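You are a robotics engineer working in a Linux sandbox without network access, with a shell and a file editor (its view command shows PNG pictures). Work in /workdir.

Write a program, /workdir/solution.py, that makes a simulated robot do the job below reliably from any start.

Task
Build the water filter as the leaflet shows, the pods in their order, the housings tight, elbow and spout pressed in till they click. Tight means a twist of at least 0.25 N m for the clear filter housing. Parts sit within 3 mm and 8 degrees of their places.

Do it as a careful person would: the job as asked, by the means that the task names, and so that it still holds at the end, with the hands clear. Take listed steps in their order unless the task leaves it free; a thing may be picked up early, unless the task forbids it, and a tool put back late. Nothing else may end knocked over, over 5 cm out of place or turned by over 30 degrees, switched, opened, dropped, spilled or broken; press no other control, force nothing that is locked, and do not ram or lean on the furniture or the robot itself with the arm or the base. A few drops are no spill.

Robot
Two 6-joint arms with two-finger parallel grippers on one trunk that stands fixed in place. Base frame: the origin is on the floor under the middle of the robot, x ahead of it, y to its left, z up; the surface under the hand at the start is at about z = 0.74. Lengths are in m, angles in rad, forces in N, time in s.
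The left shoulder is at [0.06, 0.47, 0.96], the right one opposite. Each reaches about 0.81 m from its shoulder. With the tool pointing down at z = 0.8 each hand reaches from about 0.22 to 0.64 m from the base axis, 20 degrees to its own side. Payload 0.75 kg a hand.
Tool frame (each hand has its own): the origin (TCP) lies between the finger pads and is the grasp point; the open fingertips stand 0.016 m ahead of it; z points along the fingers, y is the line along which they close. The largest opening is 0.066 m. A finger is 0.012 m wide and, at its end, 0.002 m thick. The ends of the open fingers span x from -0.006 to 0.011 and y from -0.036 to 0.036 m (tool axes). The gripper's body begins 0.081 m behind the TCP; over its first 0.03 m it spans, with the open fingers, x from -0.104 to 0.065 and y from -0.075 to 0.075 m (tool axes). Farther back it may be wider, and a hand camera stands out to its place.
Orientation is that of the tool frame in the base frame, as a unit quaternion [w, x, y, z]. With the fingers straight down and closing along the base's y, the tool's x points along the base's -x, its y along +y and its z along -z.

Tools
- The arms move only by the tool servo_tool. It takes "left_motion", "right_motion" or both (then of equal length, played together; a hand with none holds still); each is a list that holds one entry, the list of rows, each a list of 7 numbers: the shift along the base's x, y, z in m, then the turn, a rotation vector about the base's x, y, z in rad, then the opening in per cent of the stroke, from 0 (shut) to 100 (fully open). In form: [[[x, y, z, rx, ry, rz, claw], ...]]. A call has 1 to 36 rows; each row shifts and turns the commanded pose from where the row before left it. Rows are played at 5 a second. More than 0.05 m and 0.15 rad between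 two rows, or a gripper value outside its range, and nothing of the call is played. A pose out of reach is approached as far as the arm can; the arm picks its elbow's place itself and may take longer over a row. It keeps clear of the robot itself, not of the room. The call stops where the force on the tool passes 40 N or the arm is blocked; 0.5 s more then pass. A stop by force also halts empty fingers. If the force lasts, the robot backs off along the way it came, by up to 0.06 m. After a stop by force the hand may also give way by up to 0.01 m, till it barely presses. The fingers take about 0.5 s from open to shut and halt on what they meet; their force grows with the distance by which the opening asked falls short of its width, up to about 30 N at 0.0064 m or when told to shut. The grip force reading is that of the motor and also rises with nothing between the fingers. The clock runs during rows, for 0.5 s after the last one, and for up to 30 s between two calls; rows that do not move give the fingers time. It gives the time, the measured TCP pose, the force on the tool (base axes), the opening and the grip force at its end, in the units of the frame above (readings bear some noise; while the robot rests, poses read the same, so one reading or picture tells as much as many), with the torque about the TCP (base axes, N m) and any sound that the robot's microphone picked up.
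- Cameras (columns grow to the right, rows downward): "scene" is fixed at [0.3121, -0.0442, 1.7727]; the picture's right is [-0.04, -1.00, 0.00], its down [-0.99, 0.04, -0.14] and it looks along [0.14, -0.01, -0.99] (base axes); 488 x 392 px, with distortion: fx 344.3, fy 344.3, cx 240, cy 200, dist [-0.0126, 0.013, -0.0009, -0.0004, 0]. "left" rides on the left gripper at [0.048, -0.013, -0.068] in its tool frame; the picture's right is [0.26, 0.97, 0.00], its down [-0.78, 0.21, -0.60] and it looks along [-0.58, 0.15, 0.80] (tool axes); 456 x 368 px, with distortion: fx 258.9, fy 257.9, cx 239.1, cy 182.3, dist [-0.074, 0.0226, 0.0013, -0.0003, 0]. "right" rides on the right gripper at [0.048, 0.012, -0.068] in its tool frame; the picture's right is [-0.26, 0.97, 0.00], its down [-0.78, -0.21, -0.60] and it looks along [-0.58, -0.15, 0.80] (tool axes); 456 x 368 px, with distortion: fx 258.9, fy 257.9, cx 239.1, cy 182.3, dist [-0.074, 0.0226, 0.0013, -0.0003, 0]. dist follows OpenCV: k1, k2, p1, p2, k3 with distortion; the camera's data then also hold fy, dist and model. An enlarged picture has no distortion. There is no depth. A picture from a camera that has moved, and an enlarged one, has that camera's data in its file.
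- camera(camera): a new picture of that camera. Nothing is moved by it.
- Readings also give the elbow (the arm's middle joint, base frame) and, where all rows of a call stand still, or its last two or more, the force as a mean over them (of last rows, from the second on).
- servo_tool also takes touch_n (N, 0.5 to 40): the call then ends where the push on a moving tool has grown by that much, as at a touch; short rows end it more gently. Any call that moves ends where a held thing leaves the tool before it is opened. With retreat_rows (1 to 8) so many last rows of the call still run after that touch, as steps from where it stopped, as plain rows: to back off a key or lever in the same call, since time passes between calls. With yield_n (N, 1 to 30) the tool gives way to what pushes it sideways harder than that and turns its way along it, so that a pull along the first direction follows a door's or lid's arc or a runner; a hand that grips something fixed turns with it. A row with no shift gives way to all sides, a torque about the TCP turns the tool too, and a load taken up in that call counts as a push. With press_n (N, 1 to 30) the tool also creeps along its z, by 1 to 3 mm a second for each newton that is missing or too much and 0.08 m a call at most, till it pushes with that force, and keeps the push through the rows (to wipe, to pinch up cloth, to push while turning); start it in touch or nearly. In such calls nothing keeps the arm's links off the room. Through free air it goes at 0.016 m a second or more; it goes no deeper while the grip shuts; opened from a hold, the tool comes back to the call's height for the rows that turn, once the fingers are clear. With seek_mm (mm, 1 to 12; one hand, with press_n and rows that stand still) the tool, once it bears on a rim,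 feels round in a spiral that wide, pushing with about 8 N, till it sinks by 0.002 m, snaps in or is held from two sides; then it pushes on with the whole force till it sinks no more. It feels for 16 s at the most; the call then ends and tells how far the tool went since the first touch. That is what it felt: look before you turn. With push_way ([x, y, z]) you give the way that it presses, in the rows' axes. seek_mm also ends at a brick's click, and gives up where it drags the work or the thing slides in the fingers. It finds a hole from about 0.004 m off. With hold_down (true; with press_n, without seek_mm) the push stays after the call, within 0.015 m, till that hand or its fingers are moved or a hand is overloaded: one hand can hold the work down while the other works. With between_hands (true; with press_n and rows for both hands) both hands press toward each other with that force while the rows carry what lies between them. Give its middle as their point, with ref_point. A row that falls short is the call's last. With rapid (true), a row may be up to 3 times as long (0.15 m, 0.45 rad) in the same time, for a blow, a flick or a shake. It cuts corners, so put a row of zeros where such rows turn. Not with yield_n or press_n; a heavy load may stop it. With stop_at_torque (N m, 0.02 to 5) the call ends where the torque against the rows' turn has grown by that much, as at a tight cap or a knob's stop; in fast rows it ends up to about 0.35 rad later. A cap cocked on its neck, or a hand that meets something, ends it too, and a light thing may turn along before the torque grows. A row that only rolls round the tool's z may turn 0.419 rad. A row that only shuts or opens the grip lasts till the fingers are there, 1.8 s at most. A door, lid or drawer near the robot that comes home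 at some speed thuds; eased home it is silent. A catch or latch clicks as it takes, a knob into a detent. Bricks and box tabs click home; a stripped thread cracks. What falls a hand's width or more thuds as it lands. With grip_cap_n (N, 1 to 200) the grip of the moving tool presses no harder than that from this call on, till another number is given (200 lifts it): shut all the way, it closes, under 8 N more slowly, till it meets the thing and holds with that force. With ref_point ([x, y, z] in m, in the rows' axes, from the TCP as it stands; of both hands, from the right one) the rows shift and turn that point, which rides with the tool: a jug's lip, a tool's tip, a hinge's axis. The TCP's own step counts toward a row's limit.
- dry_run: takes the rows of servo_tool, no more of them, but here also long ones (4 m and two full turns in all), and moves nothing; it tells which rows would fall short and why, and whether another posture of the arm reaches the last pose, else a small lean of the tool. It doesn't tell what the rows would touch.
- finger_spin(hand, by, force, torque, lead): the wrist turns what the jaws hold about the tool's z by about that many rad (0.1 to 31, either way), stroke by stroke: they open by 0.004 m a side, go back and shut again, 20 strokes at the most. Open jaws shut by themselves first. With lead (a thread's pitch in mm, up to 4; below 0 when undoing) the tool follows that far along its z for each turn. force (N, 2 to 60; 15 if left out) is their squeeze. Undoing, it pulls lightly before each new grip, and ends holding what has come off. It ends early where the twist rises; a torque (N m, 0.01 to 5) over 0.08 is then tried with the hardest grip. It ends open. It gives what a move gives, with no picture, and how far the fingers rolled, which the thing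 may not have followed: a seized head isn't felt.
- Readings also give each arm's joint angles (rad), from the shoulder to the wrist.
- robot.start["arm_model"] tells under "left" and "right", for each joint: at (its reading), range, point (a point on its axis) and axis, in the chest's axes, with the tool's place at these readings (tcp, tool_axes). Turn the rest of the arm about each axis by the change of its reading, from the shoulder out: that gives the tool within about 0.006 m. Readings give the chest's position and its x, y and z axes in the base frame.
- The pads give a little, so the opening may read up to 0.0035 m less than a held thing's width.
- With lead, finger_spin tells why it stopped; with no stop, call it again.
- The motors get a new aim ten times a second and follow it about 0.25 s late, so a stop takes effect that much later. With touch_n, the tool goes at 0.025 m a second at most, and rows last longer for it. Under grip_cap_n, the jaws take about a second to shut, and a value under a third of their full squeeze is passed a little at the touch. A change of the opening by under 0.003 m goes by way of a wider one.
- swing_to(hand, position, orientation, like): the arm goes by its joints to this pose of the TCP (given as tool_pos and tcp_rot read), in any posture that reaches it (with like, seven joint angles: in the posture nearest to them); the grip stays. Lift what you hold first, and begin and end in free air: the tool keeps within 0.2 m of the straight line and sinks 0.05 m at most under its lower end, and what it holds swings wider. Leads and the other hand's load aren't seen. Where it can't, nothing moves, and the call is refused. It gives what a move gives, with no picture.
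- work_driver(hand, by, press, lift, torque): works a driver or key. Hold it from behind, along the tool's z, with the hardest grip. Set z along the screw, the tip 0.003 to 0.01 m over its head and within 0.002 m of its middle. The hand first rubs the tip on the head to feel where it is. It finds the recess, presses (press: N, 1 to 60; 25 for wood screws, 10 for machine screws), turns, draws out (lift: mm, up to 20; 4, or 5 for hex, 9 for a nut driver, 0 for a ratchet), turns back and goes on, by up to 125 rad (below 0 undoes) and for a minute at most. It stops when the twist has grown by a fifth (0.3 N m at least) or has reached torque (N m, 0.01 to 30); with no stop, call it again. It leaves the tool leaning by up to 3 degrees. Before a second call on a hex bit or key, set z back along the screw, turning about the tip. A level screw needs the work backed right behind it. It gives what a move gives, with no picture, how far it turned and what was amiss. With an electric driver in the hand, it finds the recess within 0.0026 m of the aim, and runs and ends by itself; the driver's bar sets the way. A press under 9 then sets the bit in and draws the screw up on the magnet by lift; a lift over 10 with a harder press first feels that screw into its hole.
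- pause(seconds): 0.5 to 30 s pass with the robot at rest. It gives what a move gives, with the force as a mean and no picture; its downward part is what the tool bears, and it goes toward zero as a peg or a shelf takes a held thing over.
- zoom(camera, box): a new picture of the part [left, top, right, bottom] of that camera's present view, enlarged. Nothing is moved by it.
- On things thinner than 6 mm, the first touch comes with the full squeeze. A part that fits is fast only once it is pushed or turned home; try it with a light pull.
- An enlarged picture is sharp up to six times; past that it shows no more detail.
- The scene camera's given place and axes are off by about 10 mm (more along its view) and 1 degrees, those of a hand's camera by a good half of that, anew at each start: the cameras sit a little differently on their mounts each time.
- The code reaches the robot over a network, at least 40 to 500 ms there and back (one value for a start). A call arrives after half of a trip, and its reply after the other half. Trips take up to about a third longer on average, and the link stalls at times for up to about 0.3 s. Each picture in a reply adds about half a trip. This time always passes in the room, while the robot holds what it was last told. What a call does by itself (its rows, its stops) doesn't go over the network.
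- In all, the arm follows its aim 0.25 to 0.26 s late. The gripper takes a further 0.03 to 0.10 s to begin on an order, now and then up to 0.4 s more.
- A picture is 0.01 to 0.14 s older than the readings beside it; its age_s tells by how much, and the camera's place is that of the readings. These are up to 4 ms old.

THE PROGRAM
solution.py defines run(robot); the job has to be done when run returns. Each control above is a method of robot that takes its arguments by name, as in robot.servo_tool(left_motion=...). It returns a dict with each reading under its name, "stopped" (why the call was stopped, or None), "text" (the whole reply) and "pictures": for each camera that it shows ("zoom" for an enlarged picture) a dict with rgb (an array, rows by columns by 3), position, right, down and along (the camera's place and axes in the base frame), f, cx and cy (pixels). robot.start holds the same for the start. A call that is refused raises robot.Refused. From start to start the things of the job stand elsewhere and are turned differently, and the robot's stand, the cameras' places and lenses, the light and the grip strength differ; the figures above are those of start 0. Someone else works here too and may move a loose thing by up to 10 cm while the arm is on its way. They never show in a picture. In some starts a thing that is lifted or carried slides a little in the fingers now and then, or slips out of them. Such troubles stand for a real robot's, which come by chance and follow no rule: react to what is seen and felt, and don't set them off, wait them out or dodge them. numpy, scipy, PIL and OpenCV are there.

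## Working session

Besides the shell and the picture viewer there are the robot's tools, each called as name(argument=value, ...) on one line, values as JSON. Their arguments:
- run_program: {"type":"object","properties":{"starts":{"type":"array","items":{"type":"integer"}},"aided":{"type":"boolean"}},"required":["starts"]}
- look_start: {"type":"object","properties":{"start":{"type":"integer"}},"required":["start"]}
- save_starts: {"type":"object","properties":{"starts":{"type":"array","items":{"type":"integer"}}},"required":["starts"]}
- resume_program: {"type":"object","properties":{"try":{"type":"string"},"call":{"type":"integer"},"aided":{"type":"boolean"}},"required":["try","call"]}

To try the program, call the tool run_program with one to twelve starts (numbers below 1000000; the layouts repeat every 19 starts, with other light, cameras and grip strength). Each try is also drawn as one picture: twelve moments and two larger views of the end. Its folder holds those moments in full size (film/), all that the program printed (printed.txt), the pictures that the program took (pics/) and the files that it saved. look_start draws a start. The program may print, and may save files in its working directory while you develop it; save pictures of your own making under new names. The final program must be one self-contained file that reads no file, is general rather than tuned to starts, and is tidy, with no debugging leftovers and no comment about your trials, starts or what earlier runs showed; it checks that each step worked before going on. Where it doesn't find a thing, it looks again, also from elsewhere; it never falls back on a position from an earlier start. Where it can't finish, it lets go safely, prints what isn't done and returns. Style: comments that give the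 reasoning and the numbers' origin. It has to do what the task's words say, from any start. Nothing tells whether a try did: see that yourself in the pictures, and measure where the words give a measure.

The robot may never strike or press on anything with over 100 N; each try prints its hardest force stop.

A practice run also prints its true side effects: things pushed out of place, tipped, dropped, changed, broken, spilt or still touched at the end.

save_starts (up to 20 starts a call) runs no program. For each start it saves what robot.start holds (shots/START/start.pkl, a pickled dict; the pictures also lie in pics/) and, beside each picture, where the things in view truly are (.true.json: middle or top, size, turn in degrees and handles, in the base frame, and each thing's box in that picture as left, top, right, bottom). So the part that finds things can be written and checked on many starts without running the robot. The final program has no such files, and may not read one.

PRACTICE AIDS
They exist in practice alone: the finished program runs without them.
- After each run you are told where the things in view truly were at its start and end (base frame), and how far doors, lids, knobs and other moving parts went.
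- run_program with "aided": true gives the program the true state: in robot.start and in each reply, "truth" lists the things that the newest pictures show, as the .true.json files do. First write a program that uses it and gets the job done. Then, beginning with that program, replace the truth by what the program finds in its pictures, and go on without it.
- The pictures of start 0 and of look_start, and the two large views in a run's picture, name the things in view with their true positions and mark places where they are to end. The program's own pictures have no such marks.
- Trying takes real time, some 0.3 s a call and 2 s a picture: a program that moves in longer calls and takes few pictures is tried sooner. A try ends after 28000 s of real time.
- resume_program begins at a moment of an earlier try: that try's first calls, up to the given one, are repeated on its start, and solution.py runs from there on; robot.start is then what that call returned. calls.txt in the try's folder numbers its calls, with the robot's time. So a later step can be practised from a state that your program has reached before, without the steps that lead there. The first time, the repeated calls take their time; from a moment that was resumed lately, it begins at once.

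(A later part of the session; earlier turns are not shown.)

View /workdir/tmp/s0_scene.png

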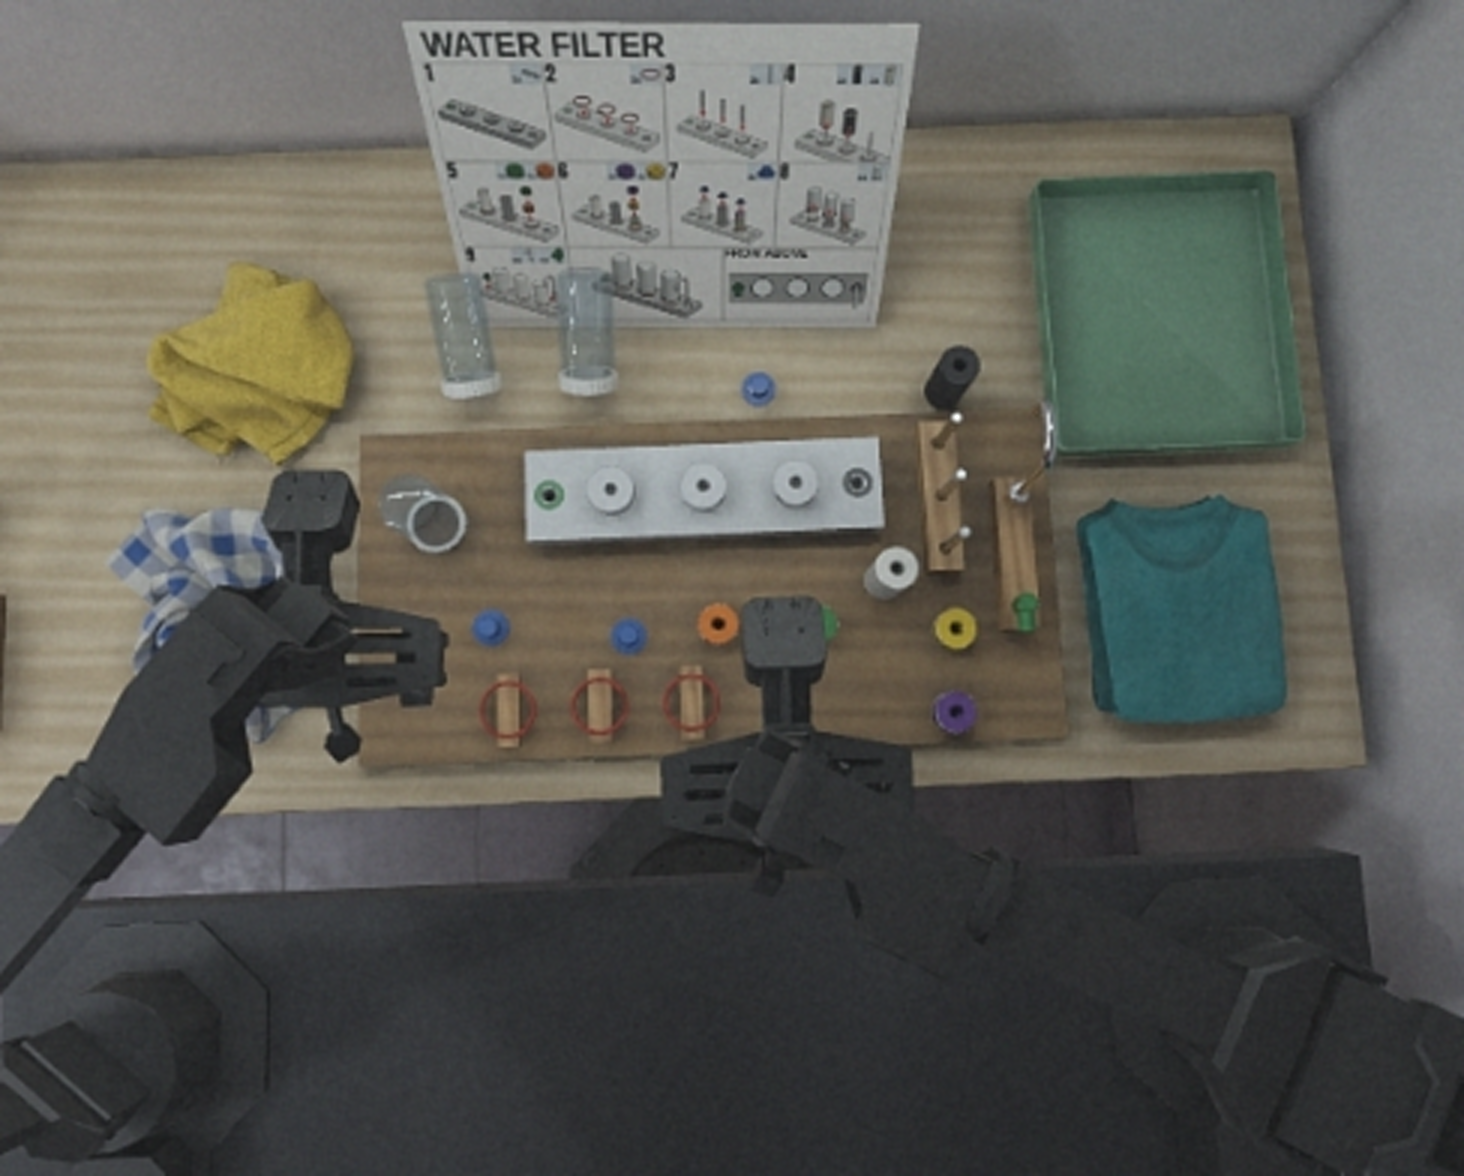

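View /workdir/tmp/g0.png

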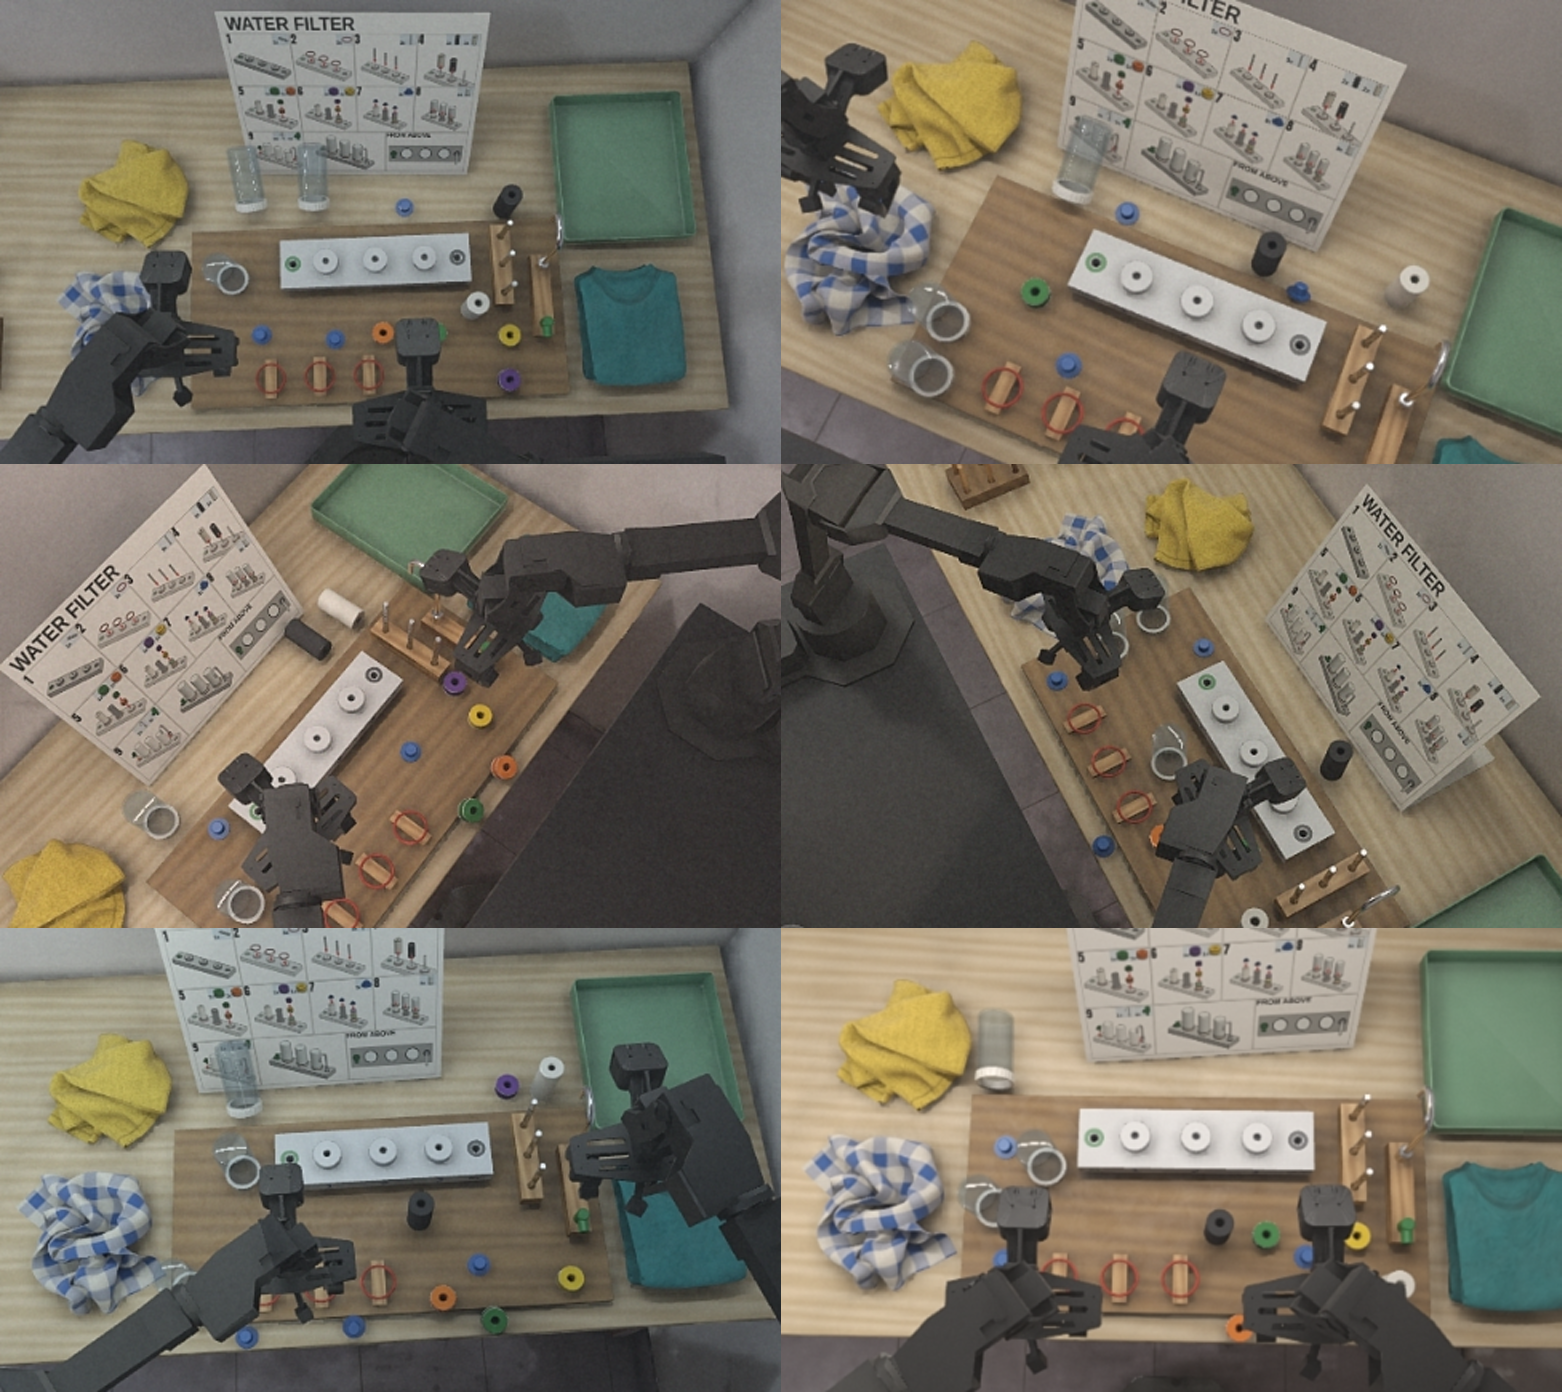

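View /workdir/tmp/g6.png

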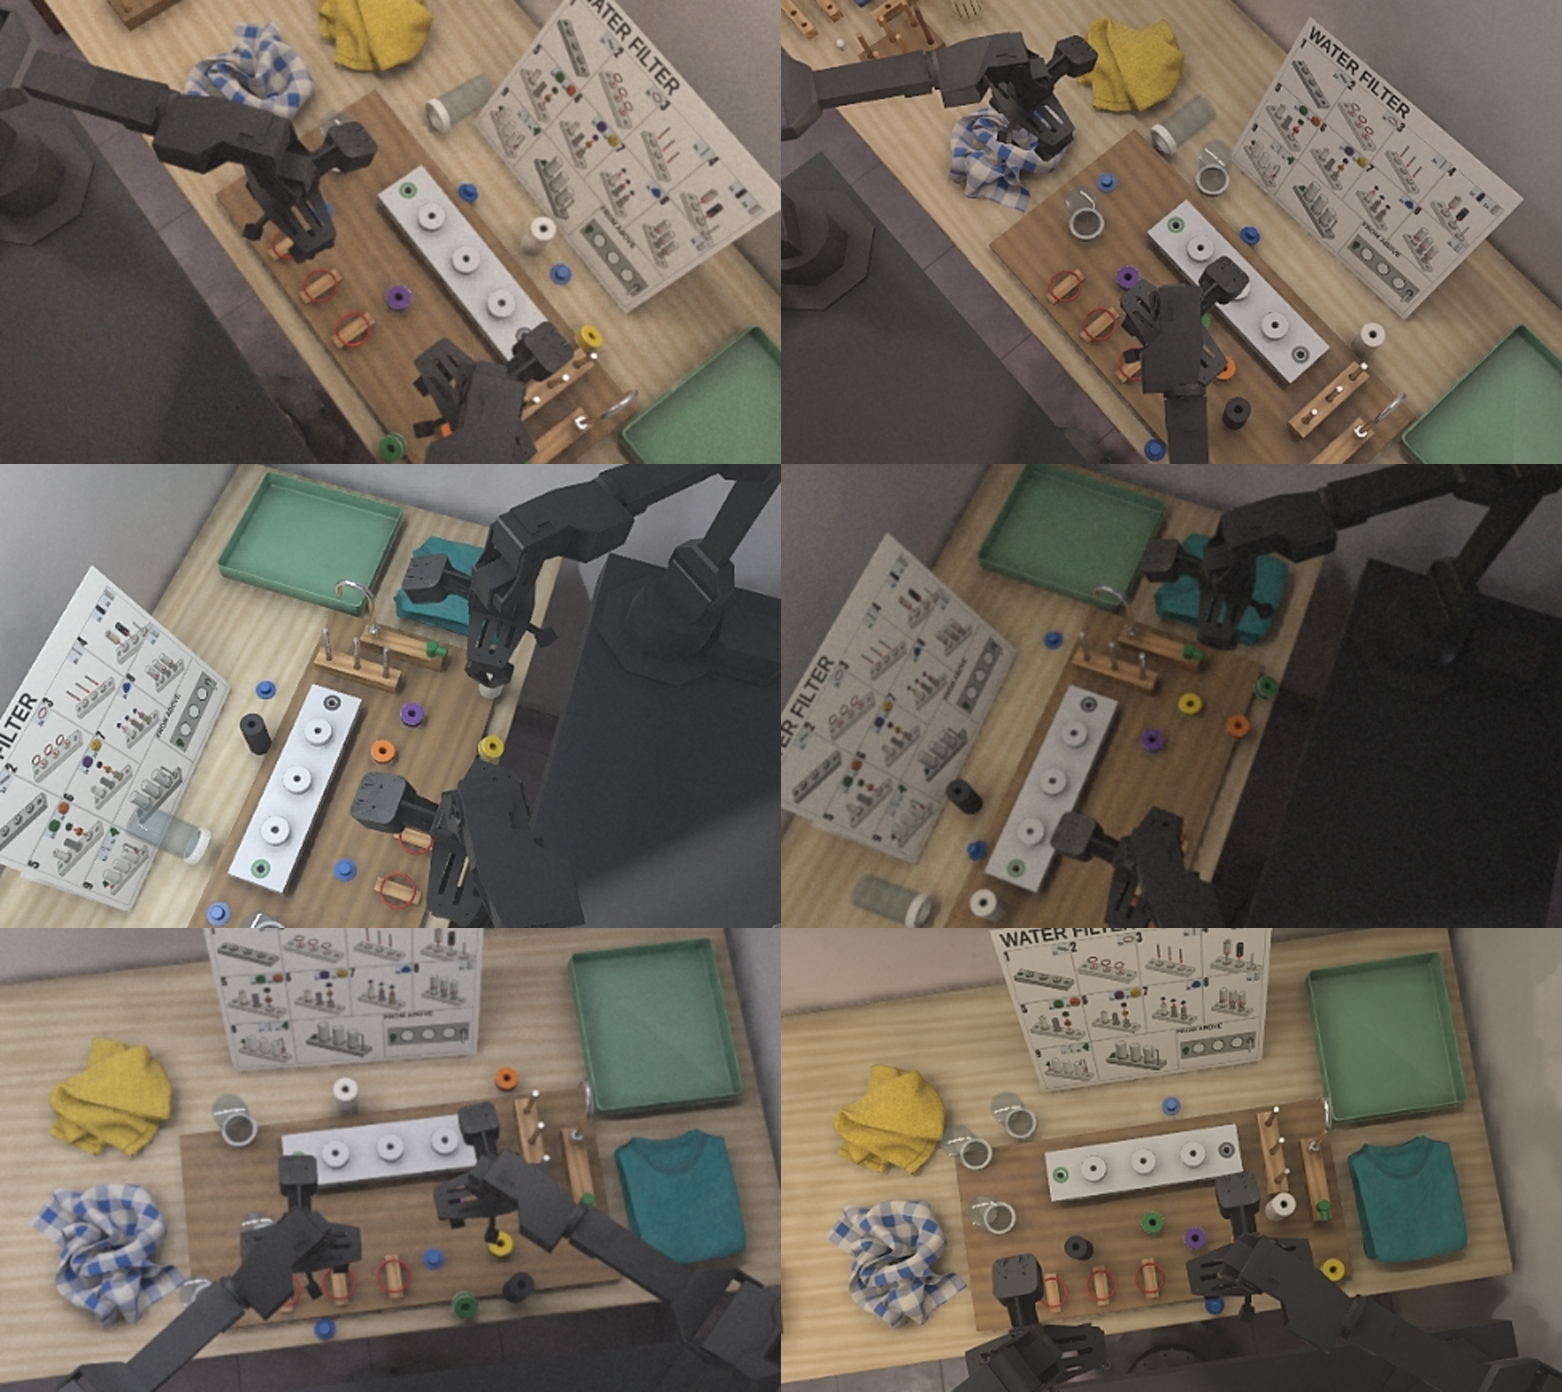

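View /workdir/tmp/g12.png

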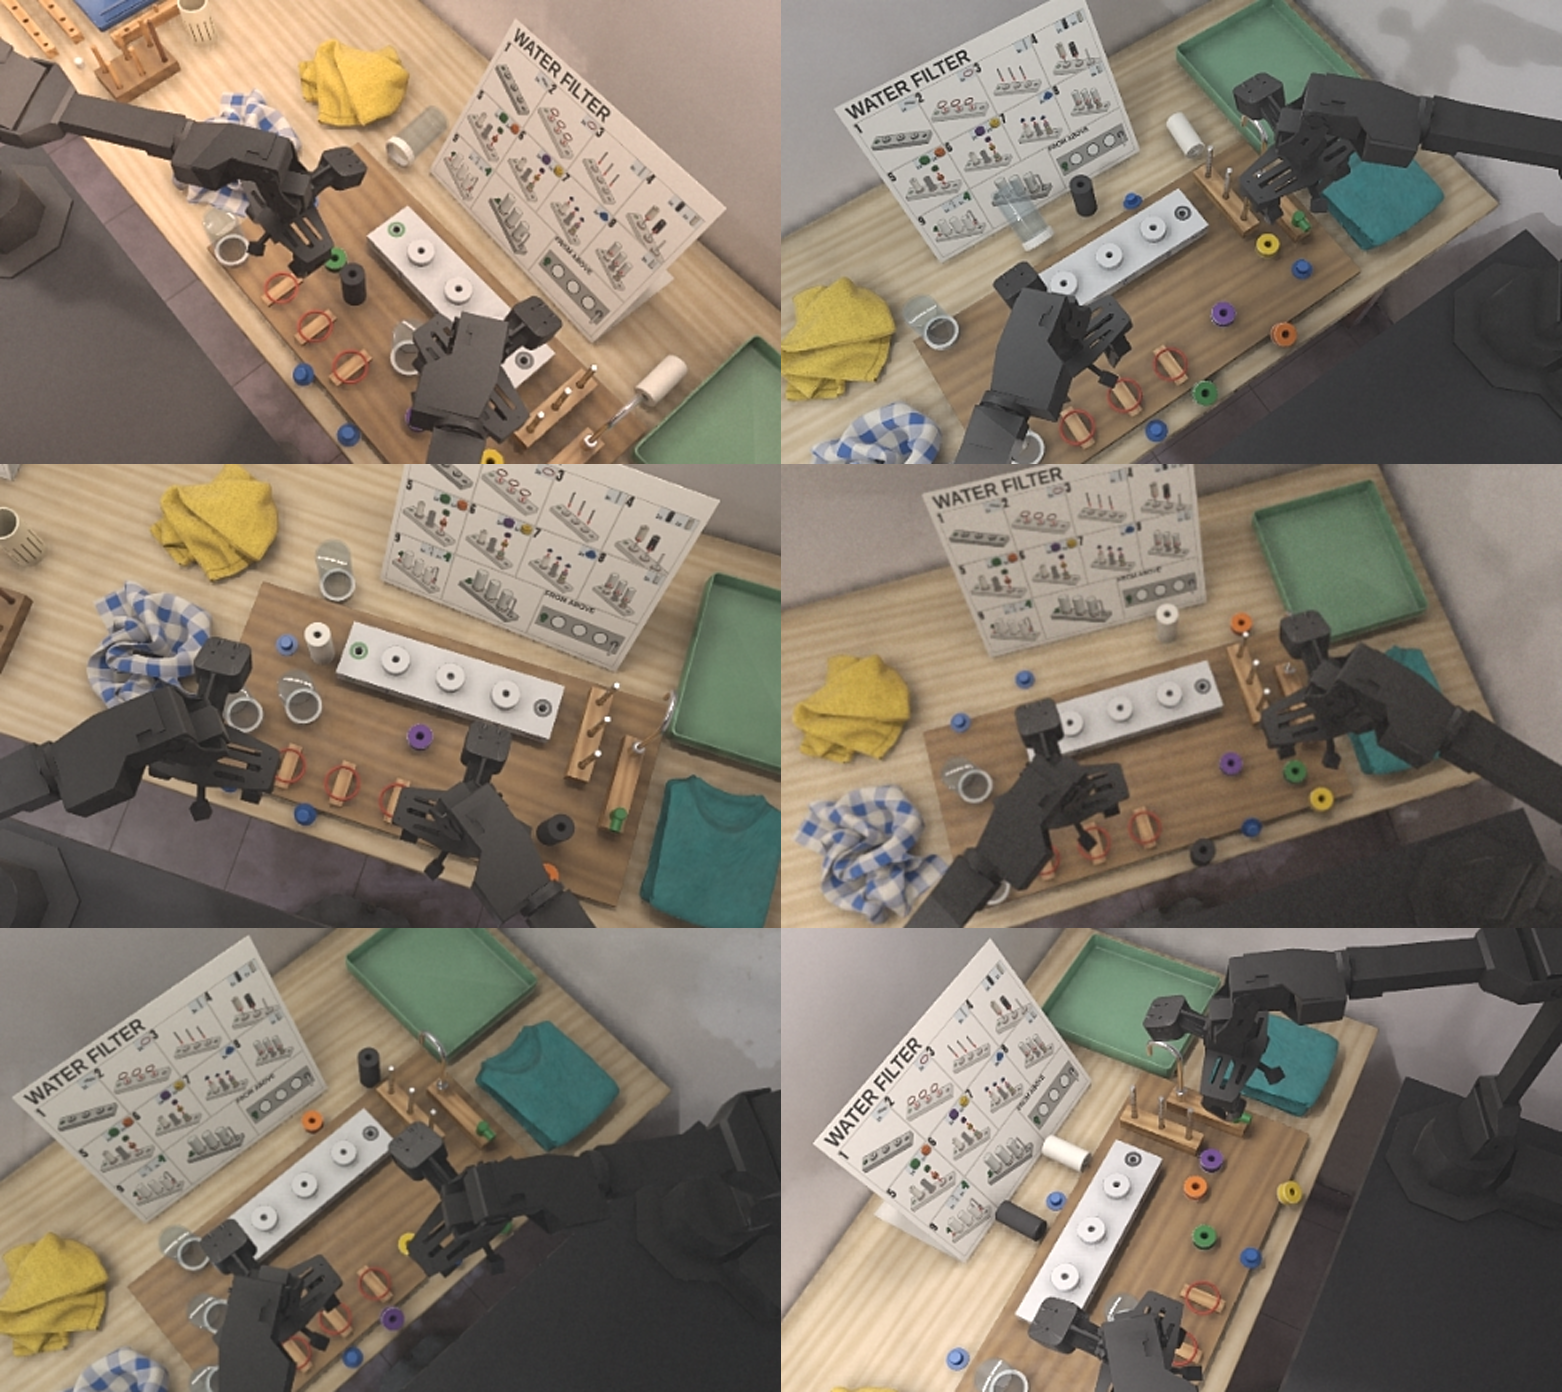

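```bash
cd /workdir; cat > tmp/t.py <<'E'
import pickle,json
for s in range(19):
    d=pickle.load(open(f'shots/{s}/start.pkl','rb'))
    seen={}
    for c in ('scene','left','right'):
        for t in json.load(open(f'shots/{s}/pics/000_{c}.true.json'))['things']:
            seen[(t['name'],tuple(t['centre']))]=t
    p=d['pictures']['scene']
    print('==',s,p['position'],p['along'],p['f'],p['rgb'].shape,d['pictures']['left']['rgb'].shape,d['pictures']['left']['f'],d['chest position'])
    o=[]
    for k in sorted(seen):
        t=seen[k]
        if 'housing' in k[0] or (s<2) : o.append(f"{t['name']} {t['centre']} y{t['yaw']} t{t['tilt']} {t['foot_top_z']}")
    print('\n'.join(o))
    print([k[1] for k in sorted(seen) if 'ring' in k[0]], set(k[0] for k in seen if not any(w in k[0] for w in ('ring','pod','cap','tube','cartr','housing'))))
E
python3 tmp/t.py
```

```text
== 0 [ 0.3121 -0.0442  1.7727] [ 0.1368 -0.0052 -0.9906] 344.3 (392, 488, 3) (368, 456, 3) 258.9 [-0.0001, -0.0, 0.9599]
black cartridge [0.651, -0.282, 0.78] y-22.0 t0 [0.74, 0.82]
blue end cap [0.408, 0.05, 0.76] y-2.0 t0 [0.752, 0.768]
blue end cap [0.422, 0.187, 0.76] y-47.0 t0 [0.752, 0.768]
blue end cap [0.661, -0.091, 0.748] y107.0 t0 [0.74, 0.756]
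clear filter housing [0.709, 0.08, 0.796] y-21.0 t54 [0.736, 0.856]
green mineral pod [0.411, -0.136, 0.762] y149.0 t0 [0.752, 0.772]
orange mineral pod [0.415, -0.039, 0.762] y-53.0 t0 [0.752, 0.772]
purple mineral pod [0.32, -0.266, 0.762] y-38.0 t0 [0.752, 0.772]
red sealing ring [0.34, -0.01, 0.762] y-90.0 t0 [0.76, 0.764]
red sealing ring [0.34, 0.08, 0.762] y-90.0 t0 [0.76, 0.764]
red sealing ring [0.34, 0.17, 0.762] y-90.0 t0 [0.76, 0.764]
steel core tube [0.48, -0.265, 0.809] y-90.0 t0 [0.758, 0.861]
steel core tube [0.533, -0.265, 0.809] y-90.0 t0 [0.758, 0.861]
steel core tube [0.586, -0.265, 0.809] y-90.0 t0 [0.758, 0.861]
white cartridge [0.454, -0.207, 0.792] y-115.0 t0 [0.752, 0.832]
yellow mineral pod [0.401, -0.272, 0.762] y3.0 t0 [0.752, 0.772]
[(0.34, -0.01, 0.762), (0.34, 0.08, 0.762), (0.34, 0.17, 0.762)] set()
== 1 [ 0.2524 -0.0896  1.7951] [ 0.2321  0.0954 -0.968 ] 475.6 (392, 488, 3) (368, 456, 3) 258.9 [0.0, 0.0001, 0.96]
black cartridge [0.654, -0.096, 0.78] y-83.0 t0 [0.74, 0.82]
blue end cap [0.404, 0.101, 0.76] y18.0 t0 [0.752, 0.768]
blue end cap [0.631, -0.157, 0.758] y-14.0 t43 [0.738, 0.778]
blue end cap [0.648, 0.119, 0.748] y-74.0 t0 [0.74, 0.756]
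clear filter housing [0.679, 0.2, 0.796] y129.0 t54 [0.731, 0.862]
green mineral pod [0.479, 0.185, 0.762] y73.0 t0 [0.752, 0.772]
orange mineral pod [0.369, -0.245, 0.762] y-179.0 t0 [0.752, 0.772]
purple mineral pod [0.27, -0.099, 0.75] y-134.0 t0 [0.74, 0.76]
red sealing ring [0.34, -0.01, 0.762] y-90.0 t0 [0.76, 0.764]
red sealing ring [0.34, 0.08, 0.762] y-90.0 t0 [0.76, 0.764]
red sealing ring [0.34, 0.17, 0.762] y-90.0 t0 [0.76, 0.764]
steel core tube [0.48, -0.265, 0.809] y-90.0 t0 [0.758, 0.861]
steel core tube [0.533, -0.265, 0.809] y-90.0 t0 [0.758, 0.861]
steel core tube [0.586, -0.265, 0.809] y-90.0 t0 [0.758, 0.861]
white cartridge [0.683, -0.291, 0.78] y-111.0 t0 [0.74, 0.82]
yellow mineral pod [0.305, -0.209, 0.762] y-165.0 t0 [0.752, 0.772]
[(0.34, -0.01, 0.762), (0.34, 0.08, 0.762), (0.34, 0.17, 0.762)] set()
== 2 [0.2256 0.1903 1.8007] [ 0.1734 -0.2266 -0.9584] 402.5 (392, 488, 3) (368, 456, 3) 258.9 [-0.0001, -0.0002, 0.96]
clear filter housing [0.471, 0.247, 0.808] y1.0 t0 [0.752, 0.865]
[(0.34, -0.01, 0.762), (0.34, 0.08, 0.762), (0.34, 0.17, 0.762)] set()
== 3 [ 0.1632 -0.4336  2.0309] [ 0.1715  0.3212 -0.9314] 523.8 (392, 488, 3) (368, 456, 3) 258.9 [-0.0001, 0.0001, 0.96]
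clear filter housing [0.533, 0.285, 0.808] y-103.0 t0 [0.752, 0.865]
[(0.34, -0.01, 0.762), (0.34, 0.08, 0.762), (0.34, 0.17, 0.762)] set()
== 4 [ 0.1626 -0.0663  1.7907] [ 0.2558 -0.0165 -0.9666] 414.2 (392, 488, 3) (368, 456, 3) 258.9 [-0.0001, 0.0001, 0.96]
clear filter housing [0.737, 0.15, 0.802] y167.0 t40 [0.736, 0.867]
[(0.39, -0.06, 0.762), (0.39, 0.03, 0.762), (0.39, 0.12, 0.762)] set()
== 5 [ 0.2809 -0.0244  1.7876] [ 0.1739  0.0036 -0.9848] 432.7 (392, 488, 3) (368, 456, 3) 258.9 [0.0001, 0.0001, 0.96]
clear filter housing [0.743, 0.282, 0.769] y-88.0 t91 [0.732, 0.805]
[(0.39, -0.01, 0.762), (0.39, 0.08, 0.762), (0.39, 0.17, 0.762)] set()
== 6 [ 0.2387 -0.2077  1.7621] [ 0.1347  0.183  -0.9738] 404.6 (392, 488, 3) (368, 456, 3) 258.9 [0.0, 0.0002, 0.9601]
clear filter housing [0.498, 0.246, 0.808] y160.0 t0 [0.752, 0.865]
[(0.34, -0.01, 0.762), (0.34, 0.08, 0.762), (0.34, 0.17, 0.762)] set()
== 7 [ 0.1708 -0.2705  2.1068] [ 0.19    0.2139 -0.9582] 523.8 (392, 488, 3) (368, 456, 3) 258.9 [0.0001, 0.0, 0.96]
clear filter housing [0.663, 0.152, 0.796] y101.0 t0 [0.74, 0.853]
[(0.34, -0.01, 0.762), (0.34, 0.08, 0.762), (0.34, 0.17, 0.762)] set()
== 8 [0.2983 0.2713 1.7221] [ 0.1152 -0.3407 -0.9331] 391.8 (392, 488, 3) (368, 456, 3) 258.9 [0.0002, -0.0, 0.96]
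clear filter housing [0.701, 0.12, 0.796] y-95.0 t54 [0.735, 0.857]
[(0.34, -0.01, 0.762), (0.34, 0.08, 0.762), (0.34, 0.17, 0.762)] set()
== 9 [0.2701 0.2158 1.82  ] [ 0.103  -0.2889 -0.9518] 408.2 (392, 488, 3) (368, 456, 3) 258.9 [-0.0, 0.0001, 0.9599]
clear filter housing [0.52, 0.28, 0.808] y-79.0 t0 [0.752, 0.865]
[(0.34, -0.01, 0.762), (0.34, 0.08, 0.762), (0.34, 0.17, 0.762)] set()
== 10 [0.1419 0.0301 2.126 ] [ 0.1893 -0.0245 -0.9816] 523.8 (392, 488, 3) (368, 456, 3) 258.9 [0.0, -0.0002, 0.9599]
clear filter housing [0.619, 0.216, 0.808] y123.0 t0 [0.752, 0.865]
[(0.34, -0.01, 0.762), (0.34, 0.08, 0.762), (0.34, 0.17, 0.762)] set()
== 11 [ 0.3041 -0.045   1.7885] [ 0.0682 -0.0112 -0.9976] 353.8 (392, 488, 3) (368, 456, 3) 258.9 [0.0001, -0.0001, 0.9599]
clear filter housing [0.615, 0.275, 0.808] y-170.0 t0 [0.752, 0.865]
[(0.34, -0.01, 0.762), (0.34, 0.08, 0.762), (0.34, 0.17, 0.762)] set()
== 12 [ 0.1642 -0.3712  1.7951] [ 0.2397  0.2806 -0.9294] 438.5 (392, 488, 3) (368, 456, 3) 258.9 [-0.0001, -0.0, 0.96]
clear filter housing [0.42, -0.109, 0.808] y115.0 t0 [0.752, 0.865]
clear filter housing [0.709, 0.2, 0.768] y-83.0 t91 [0.733, 0.803]
[(0.34, -0.06, 0.762), (0.34, 0.03, 0.762), (0.34, 0.12, 0.762)] set()
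== 13 [0.0865 0.148  1.7742] [ 0.283  -0.1986 -0.9383] 400.9 (392, 488, 3) (368, 456, 3) 258.9 [0.0, 0.0003, 0.96]
clear filter housing [0.606, 0.271, 0.808] y-89.0 t0 [0.752, 0.865]
[(0.34, -0.01, 0.762), (0.34, 0.08, 0.762), (0.34, 0.17, 0.762)] set()
== 14 [ 0.2392 -0.0444  1.8022] [ 0.1816  0.0607 -0.9815] 423.8 (392, 488, 3) (368, 456, 3) 258.9 [0.0, 0.0, 0.9598]
clear filter housing [0.489, 0.179, 0.808] y-178.0 t0 [0.752, 0.865]
[(0.39, -0.01, 0.762), (0.39, 0.08, 0.762), (0.39, 0.17, 0.762)] set()
== 15 [0.1669 0.0066 1.8015] [ 0.2188 -0.0666 -0.9735] 387.3 (392, 488, 3) (368, 456, 3) 258.9 [-0.0, -0.0, 0.96]
clear filter housing [0.425, 0.132, 0.808] y-144.0 t0 [0.752, 0.865]
[(0.34, -0.01, 0.762), (0.34, 0.08, 0.762), (0.34, 0.17, 0.762)] set()
== 16 [0.1971 0.0777 1.777 ] [ 0.1593 -0.1354 -0.9779] 370.4 (392, 488, 3) (368, 456, 3) 258.9 [0.0, -0.0, 0.96]
clear filter housing [0.471, 0.226, 0.808] y18.0 t0 [0.752, 0.865]
[(0.34, -0.01, 0.762), (0.34, 0.08, 0.762), (0.34, 0.17, 0.762)] set()
== 17 [0.2616 0.1881 1.7207] [ 0.1631 -0.3489 -0.9229] 390.3 (392, 488, 3) (368, 456, 3) 258.9 [-0.0001, 0.0001, 0.96]
clear filter housing [0.429, -0.013, 0.808] y-131.0 t0 [0.752, 0.865]
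[(0.34, -0.11, 0.762), (0.34, -0.02, 0.762), (0.34, 0.07, 0.762)] set()
== 18 [ 0.3109 -0.      1.7425] [ 0.1163 -0.0972 -0.9884] 338.5 (392, 488, 3) (368, 456, 3) 258.9 [0.0002, 0.0, 0.96]
clear filter housing [0.659, 0.049, 0.796] y179.0 t0 [0.74, 0.853]
[(0.34, -0.11, 0.762), (0.34, -0.02, 0.762), (0.34, 0.07, 0.762)] set()
```

```bash
cd /workdir; cat > solution.py <<'E'
import numpy as np, cv2, json
def run(robot):
    print(json.dumps(robot.start.get('truth')))
    print([k for k in robot.start])
    print(dir(robot))
    boxes=[[132,5,222,60],[215,5,310,60],[140,50,228,110],[215,50,300,110],[135,85,215,140],[120,145,200,195],[290,110,360,170],[295,150,360,220],[230,135,300,185],[150,195,250,255],[148,52,192,84],[183,52,227,84],[152,80,244,110],[238,80,296,110],[255,18,305,56],[255,52,300,84]]
    for i,b in enumerate(boxes):
        r=robot.zoom(camera='scene',box=b)
        p=r['pictures']['zoom']
        print(i,{k:(v if k!='rgb' else v.shape) for k,v in p.items()}, r.get('time_s'))
    print(r['text'])
E
```

```text
(no output)
```

run_program(starts=[0], aided=true)

```text
start 0: the program ran to its end; ended at 1 s after 16 calls; force stops 0; side effects: none; picture: runs/002_start0/film.png
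truly, at the start (base frame, m): red sealing ring middle [0.34, 0.17, 0.762], turned -90.0 degrees; steel core tube middle [0.48, -0.265, 0.809], turned -90.0 degrees; blue end cap middle [0.408, 0.05, 0.76], turned -2.0 degrees; red sealing ring middle [0.34, 0.08, 0.762], turned -90.0 degrees; steel core tube middle [0.533, -0.265, 0.809], turned -90.0 degrees; blue end cap middle [0.661, -0.091, 0.748], turned 107.0 degrees; red sealing ring middle [0.34, -0.01, 0.762], turned -90.0 degrees; steel core tube middle [0.586, -0.265, 0.809], turned -90.0 degrees; blue end cap middle [0.422, 0.187, 0.76], turned -47.0 degrees; white cartridge middle [0.454, -0.207, 0.792], turned -115.0 degrees; black cartridge middle [0.651, -0.282, 0.78], turned -22.0 degrees; orange mineral pod middle [0.415, -0.039, 0.762], turned -53.0 degrees; green mineral pod middle [0.411, -0.136, 0.762], turned 149.0 degrees; yellow mineral pod middle [0.401, -0.272, 0.762], turned 3.0 degrees; purple mineral pod middle [0.32, -0.266, 0.762], turned -38.0 degrees; clear filter housing middle [0.709, 0.08, 0.796], turned -21.0 degrees
truly, at the end (base frame, m): red sealing ring middle [0.34, 0.17, 0.762], turned -90.0 degrees; steel core tube middle [0.48, -0.265, 0.809], turned -90.0 degrees; blue end cap middle [0.408, 0.05, 0.76], turned -2.0 degrees; red sealing ring middle [0.34, 0.08, 0.762], turned -90.0 degrees; steel core tube middle [0.533, -0.265, 0.809], turned -90.0 degrees; blue end cap middle [0.661, -0.091, 0.748], turned 107.0 degrees; red sealing ring middle [0.34, -0.01, 0.762], turned -90.0 degrees; steel core tube middle [0.586, -0.265, 0.809], turned -90.0 degrees; blue end cap middle [0.422, 0.187, 0.76], turned -47.0 degrees; white cartridge middle [0.454, -0.207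, 0.792], turned -115.0 degrees; black cartridge middle [0.651, -0.282, 0.78], turned -22.0 degrees; orange mineral pod middle [0.415, -0.039, 0.762], turned -53.0 degrees; green mineral pod middle [0.411, -0.136, 0.762], turned 149.0 degrees; yellow mineral pod middle [0.401, -0.272, 0.762], turned 3.0 degrees; purple mineral pod middle [0.32, -0.266, 0.762], turned -38.0 degrees; clear filter housing middle [0.709, 0.08, 0.796], turned -21.0 degrees
_s': 0.113, 'rgb': (392, 488, 3)} None
7 {'position': array([ 0.3121, -0.0442,  1.7727]), 'right': array([-0.0381, -0.9993,  0.    ]), 'down': array([-0.9899,  0.0377, -0.1369]), 'along': array([ 0.1368, -0.0052, -0.9906]), 'f': 1924.6, 'cx': -245.9, 'cy': 279.5, 'age_s': 0.06, 'rgb': (392, 488, 3)} None
8 {'position': array([ 0.3121, -0.0442,  1.7727]), 'right': array([-0.0381, -0.9993,  0.    ]), 'down': array([-0.9899,  0.0377, -0.1369]), 'along': array([ 0.1368, -0.0052, -0.9906]), 'f': 2397.9, 'cx': 69.7, 'cy': 474.3, 'age_s': 0.084, 'rgb': (392, 488, 3)} None
9 {'position': array([ 0.3121, -0.0442,  1.7727]), 'right': array([-0.0381, -0.9993,  0.    ]), 'down': array([-0.9899,  0.0377, -0.1369]), 'along': array([ 0.1368, -0.0052, -0.9906]), 'f': 1677.9, 'cx': 439.0, 'cy': 73.7, 'age_s': 0.108, 'rgb': (392, 488, 3)} None
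10 {'position': array([ 0.3121, -0.0442,  1.7727]), 'right': array([-0.0381, -0.9993,  0.    ]), 'down': array([-0.9899,  0.0377, -0.1369]), 'along': array([ 0.1368, -0.0052, -0.9906]), 'f': 3813.1, 'cx': 1020.0, 'cy': 1658.4, 'age_s': 0.065, 'rgb': (392, 488, 3)} None
11 {'position': array([ 0.3121, -0.0442,  1.7727]), 'right': array([-0.0381, -0.9993,  0.    ]), 'down': array([-0.9899,  0.0377, -0.1369]), 'along': array([ 0.1368, -0.0052, -0.9906]), 'f': 3813.1, 'cx': 631.9, 'cy': 1658.4, 'age_s': 0.088, 'rgb': (392, 488, 3)} None
12 {'position': array([ 0.3121, -0.0442,  1.7727]), 'right': array([-0.0381, -0.9993,  0.    ]), 'down': array([-0.9899,  0.0377, -0.1369]), 'along': array([ 0.1368, -0.0052, -0.9906]), 'f': 1824.2, 'cx': 466.4, 'cy': 752.4, 'age_s': 0.056, 'rgb': (392, 488, 3)} None
13 {'position': array([ 0.3121, -0.0442,  1.7727]), 'right': array([-0.0381, -0.9993,  0.    ]), 'down': array([-0.9899,  0.0377, -0.1369]), 'along': array([ 0.1368, -0.0052, -0.9906]), 'f': 2893.8, 'cx': 16.6, 'cy': 1078.8, 'age_s': 0.079, 'rgb': (392, 488, 3)} None
14 {'position': array([ 0.3121, -0.0442,  1.7727]), 'right': array([-0.0381, -0.9993,  0.    ]), 'down': array([-0.9899,  0.0377, -0.1369]), 'along': array([ 0.1368, -0.0052, -0.9906]), 'f': 3353.0, 'cx': -146.9, 'cy': 1784.8, 'age_s': 0.083, 'rgb': (392, 488, 3)} None
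15 {'position': array([ 0.3121, -0.0442,  1.7727]), 'right': array([-0.0381, -0.9993,  0.    ]), 'down': array([-0.9899,  0.0377, -0.1369]), 'along': array([ 0.1368, -0.0052, -0.9906]), 'f': 3722.1, 'cx': -162.2, 'cy': 1623.9, 'age_s': 0.107, 'rgb': (392, 488, 3)} None
10.81 times; it has an f, cx and cy of its own
```

```bash
cd /workdir; ls -R runs/002_start0 | head -70; head -c 6000 runs/002_start0/printed.txt | tail -c 3500; cat > tmp/mont.py <<'E'
import sys,cv2,numpy as np
def mont(files,out,cols=3,scale=1):
    ims=[cv2.imread(f) if isinstance(f,str) else f for f in files]
    ims=[cv2.resize(i,None,fx=scale,fy=scale,interpolation=cv2.INTER_CUBIC if scale>1 else cv2.INTER_AREA) for i in ims]
    h=max(i.shape[0] for i in ims);w=max(i.shape[1] for i in ims)
    rows=(len(ims)+cols-1)//cols
    M=np.zeros((h*rows,w*cols,3),np.uint8)
    for k,i in enumerate(ims):
        M[k//cols*h:k//cols*h+i.shape[0],k%cols*w:k%cols*w+i.shape[1]]=i
    cv2.imwrite(out,M)
if __name__=='__main__':
    mont(sys.argv[4:],sys.argv[1],int(sys.argv[2]),float(sys.argv[3]))
E
```

```text
runs/002_start0:
calls.txt
film
film.png
pics
printed.txt
solution.py

runs/002_start0/film:
00_0s.png
01_0s.png
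02_0s.png
03_0s.png
04_0s.png
05_0s.png
06_1s.png
07_1s.png
08_1s.png
09_1s.png
10_1s.png
11_1s.png

runs/002_start0/pics:
000_left.json
000_left.png
000_right.json
000_right.png
000_scene.json
000_scene.png
001_zoom.json
001_zoom.png
002_zoom.json
002_zoom.png
003_zoom.json
003_zoom.png
004_zoom.json
004_zoom.png
005_zoom.json
005_zoom.png
006_zoom.json
006_zoom.png
007_zoom.json
007_zoom.png
008_zoom.json
008_zoom.png
009_zoom.json
009_zoom.png
010_zoom.json
010_zoom.png
011_zoom.json
011_zoom.png
012_zoom.json
012_zoom.png
013_zoom.json
013_zoom.png
014_zoom.json
014_zoom.png
015_zoom.json
015_zoom.png
016_zoom.json
016_zoom.png
eft_joint angles', 'left_elbow', 'right_tool_pos', 'right_tcp_rot', 'right_ft_force', 'right_wrist_torque', 'right_grip_width', 'right_grasp_force', 'right_joint angles', 'right_elbow', 'chest position', 'chest axes', 'truth', 'pictures', 'arm_model']
['Refused', '__class__', '__delattr__', '__dict__', '__dir__', '__doc__', '__eq__', '__firstlineno__', '__format__', '__ge__', '__getattr__', '__getattribute__', '__getstate__', '__gt__', '__hash__', '__init__', '__init_subclass__', '__le__', '__lt__', '__module__', '__ne__', '__new__', '__reduce__', '__reduce_ex__', '__repr__', '__setattr__', '__sizeof__', '__static_attributes__', '__str__', '__subclasshook__', '__weakref__', '_answer', '_n', 'start']
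0 {'position': array([ 0.3121, -0.0442,  1.7727]), 'right': array([-0.0381, -0.9993,  0.    ]), 'down': array([-0.9899,  0.0377, -0.1369]), 'along': array([ 0.1368, -0.0052, -0.9906]), 'f': 1862.7, 'cx': 585.2, 'cy': 1093.3, 'age_s': 0.058, 'rgb': (392, 488, 3)} None
1 {'position': array([ 0.3121, -0.0442,  1.7727]), 'right': array([-0.0381, -0.9993,  0.    ]), 'down': array([-0.9899,  0.0377, -0.1369]), 'along': array([ 0.1368, -0.0052, -0.9906]), 'f': 1765.5, 'cx': 128.2, 'cy': 1036.2, 'age_s': 0.071, 'rgb': (392, 488, 3)} None
2 {'position': array([ 0.3121, -0.0442,  1.7727]), 'right': array([-0.0381, -0.9993,  0.    ]), 'down': array([-0.9899,  0.0377, -0.1369]), 'along': array([ 0.1368, -0.0052, -0.9906]), 'f': 1906.6, 'cx': 554.4, 'cy': 860.8, 'age_s': 0.105, 'rgb': (392, 488, 3)} None
3 {'position': array([ 0.3121, -0.0442,  1.7727]), 'right': array([-0.0381, -0.9993,  0.    ]), 'down': array([-0.9899,  0.0377, -0.1369]), 'along': array([ 0.1368, -0.0052, -0.9906]), 'f': 1973.4, 'cx': 143.3, 'cy': 884.1, 'age_s': 0.052, 'rgb': (392, 488, 3)} None
4 {'position': array([ 0.3121, -0.0442,  1.7727]), 'right': array([-0.0381, -0.9993,  0.    ]), 'down': array([-0.9899,  0.0377, -0.1369]), 'along': array([ 0.1368, -0.0052, -0.9906]), 'f': 2097.8, 'cx': 640.3, 'cy': 728.9, 'age_s': 0.076, 'rgb': (392, 488, 3)} None
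5 {'position': array([ 0.3121, -0.0442,  1.7727]), 'right': array([-0.0381, -0.9993,  0.    ]), 'down': array([-0.9899,  0.0377, -0.1369]), 'along': array([ 0.1368, -0.0052, -0.9906]), 'f': 2097.8, 'cx': 731.7, 'cy': 378.4, 'age_s': 0.089, 'rgb': (392, 488, 3)} None
6 {'position': array([ 0.3121, -0.0442,  1.7727]), 'right': array([-0.0381, -0.9993,  0.    ]), 'down': array([-0.9899,  0.0377, -0.1369]), 'along': array([ 0.1368, -0.0052, -0.9906]), 'f': 2242.7, 'cx': -310.7, 'cy': 586.9, 'age_s': 0.113, 'rgb': (392, 488, 3)} None
7 {'position': array([ 0.3121, -0.0442,  1.7727]), 'right': array([-0.0381, -0.9993,  0.    ]), 'down': array([-0.9899,  0.0377, -0.1369]), 'along': array([ 0.1368, -0.0052, -0.9906]), 'f': 1924.6, 'cx': -245.9, 'cy': 279.5, 'age_s': 0.06, 'rgb': (392, 488, 3)} None
8 {'position': array([ 0.3121, -0.0442,  1.7727]), 'right': array([-0.0381, -0.9993,  0.    ]), 'down': array([-0.9899,  0.0377, -0.1369]), 'along': array([ 0.1368, -0.0052, -0.9906]), 'f': 2397.9, 'cx': 69.7, 'cy': 474.3, 'age_s': 0.084, 'rgb': (392, 488, 3)} None
9 {'position': array([ 0.3121, -0.0442,  1.7727]), 'right': array([-0.0381, -0.9993,  0.    ]), 'down': array([-0.9899,  0.0377, -0.1369]), 'along': array([ 0.1368, -0.0052, -0.9906]), 'f': 1677.9, 'cx': 439.0, 'cy': 73.7, 'age_s': 0.108, 'rgb': (392, 488, 3)} None
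10 {'position': array([ 0.3121, -0.0442,  1.7727]), 'right': array([-0.0381, -0.9993,  0.    ]), 'down': array([-0.9899,
```

```bash
cd /workdir; P=runs/002_start0/pics; python3 tmp/mont.py tmp/a.png 3 1.1 $P/00[1-5]_zoom.png $P/01[1-46]_zoom.png  $P/015_zoom.png; python3 tmp/mont.py tmp/b.png 3 1.1 $P/00[5-9]_zoom.png $P/010_zoom.png
```

```text
(no output)
```

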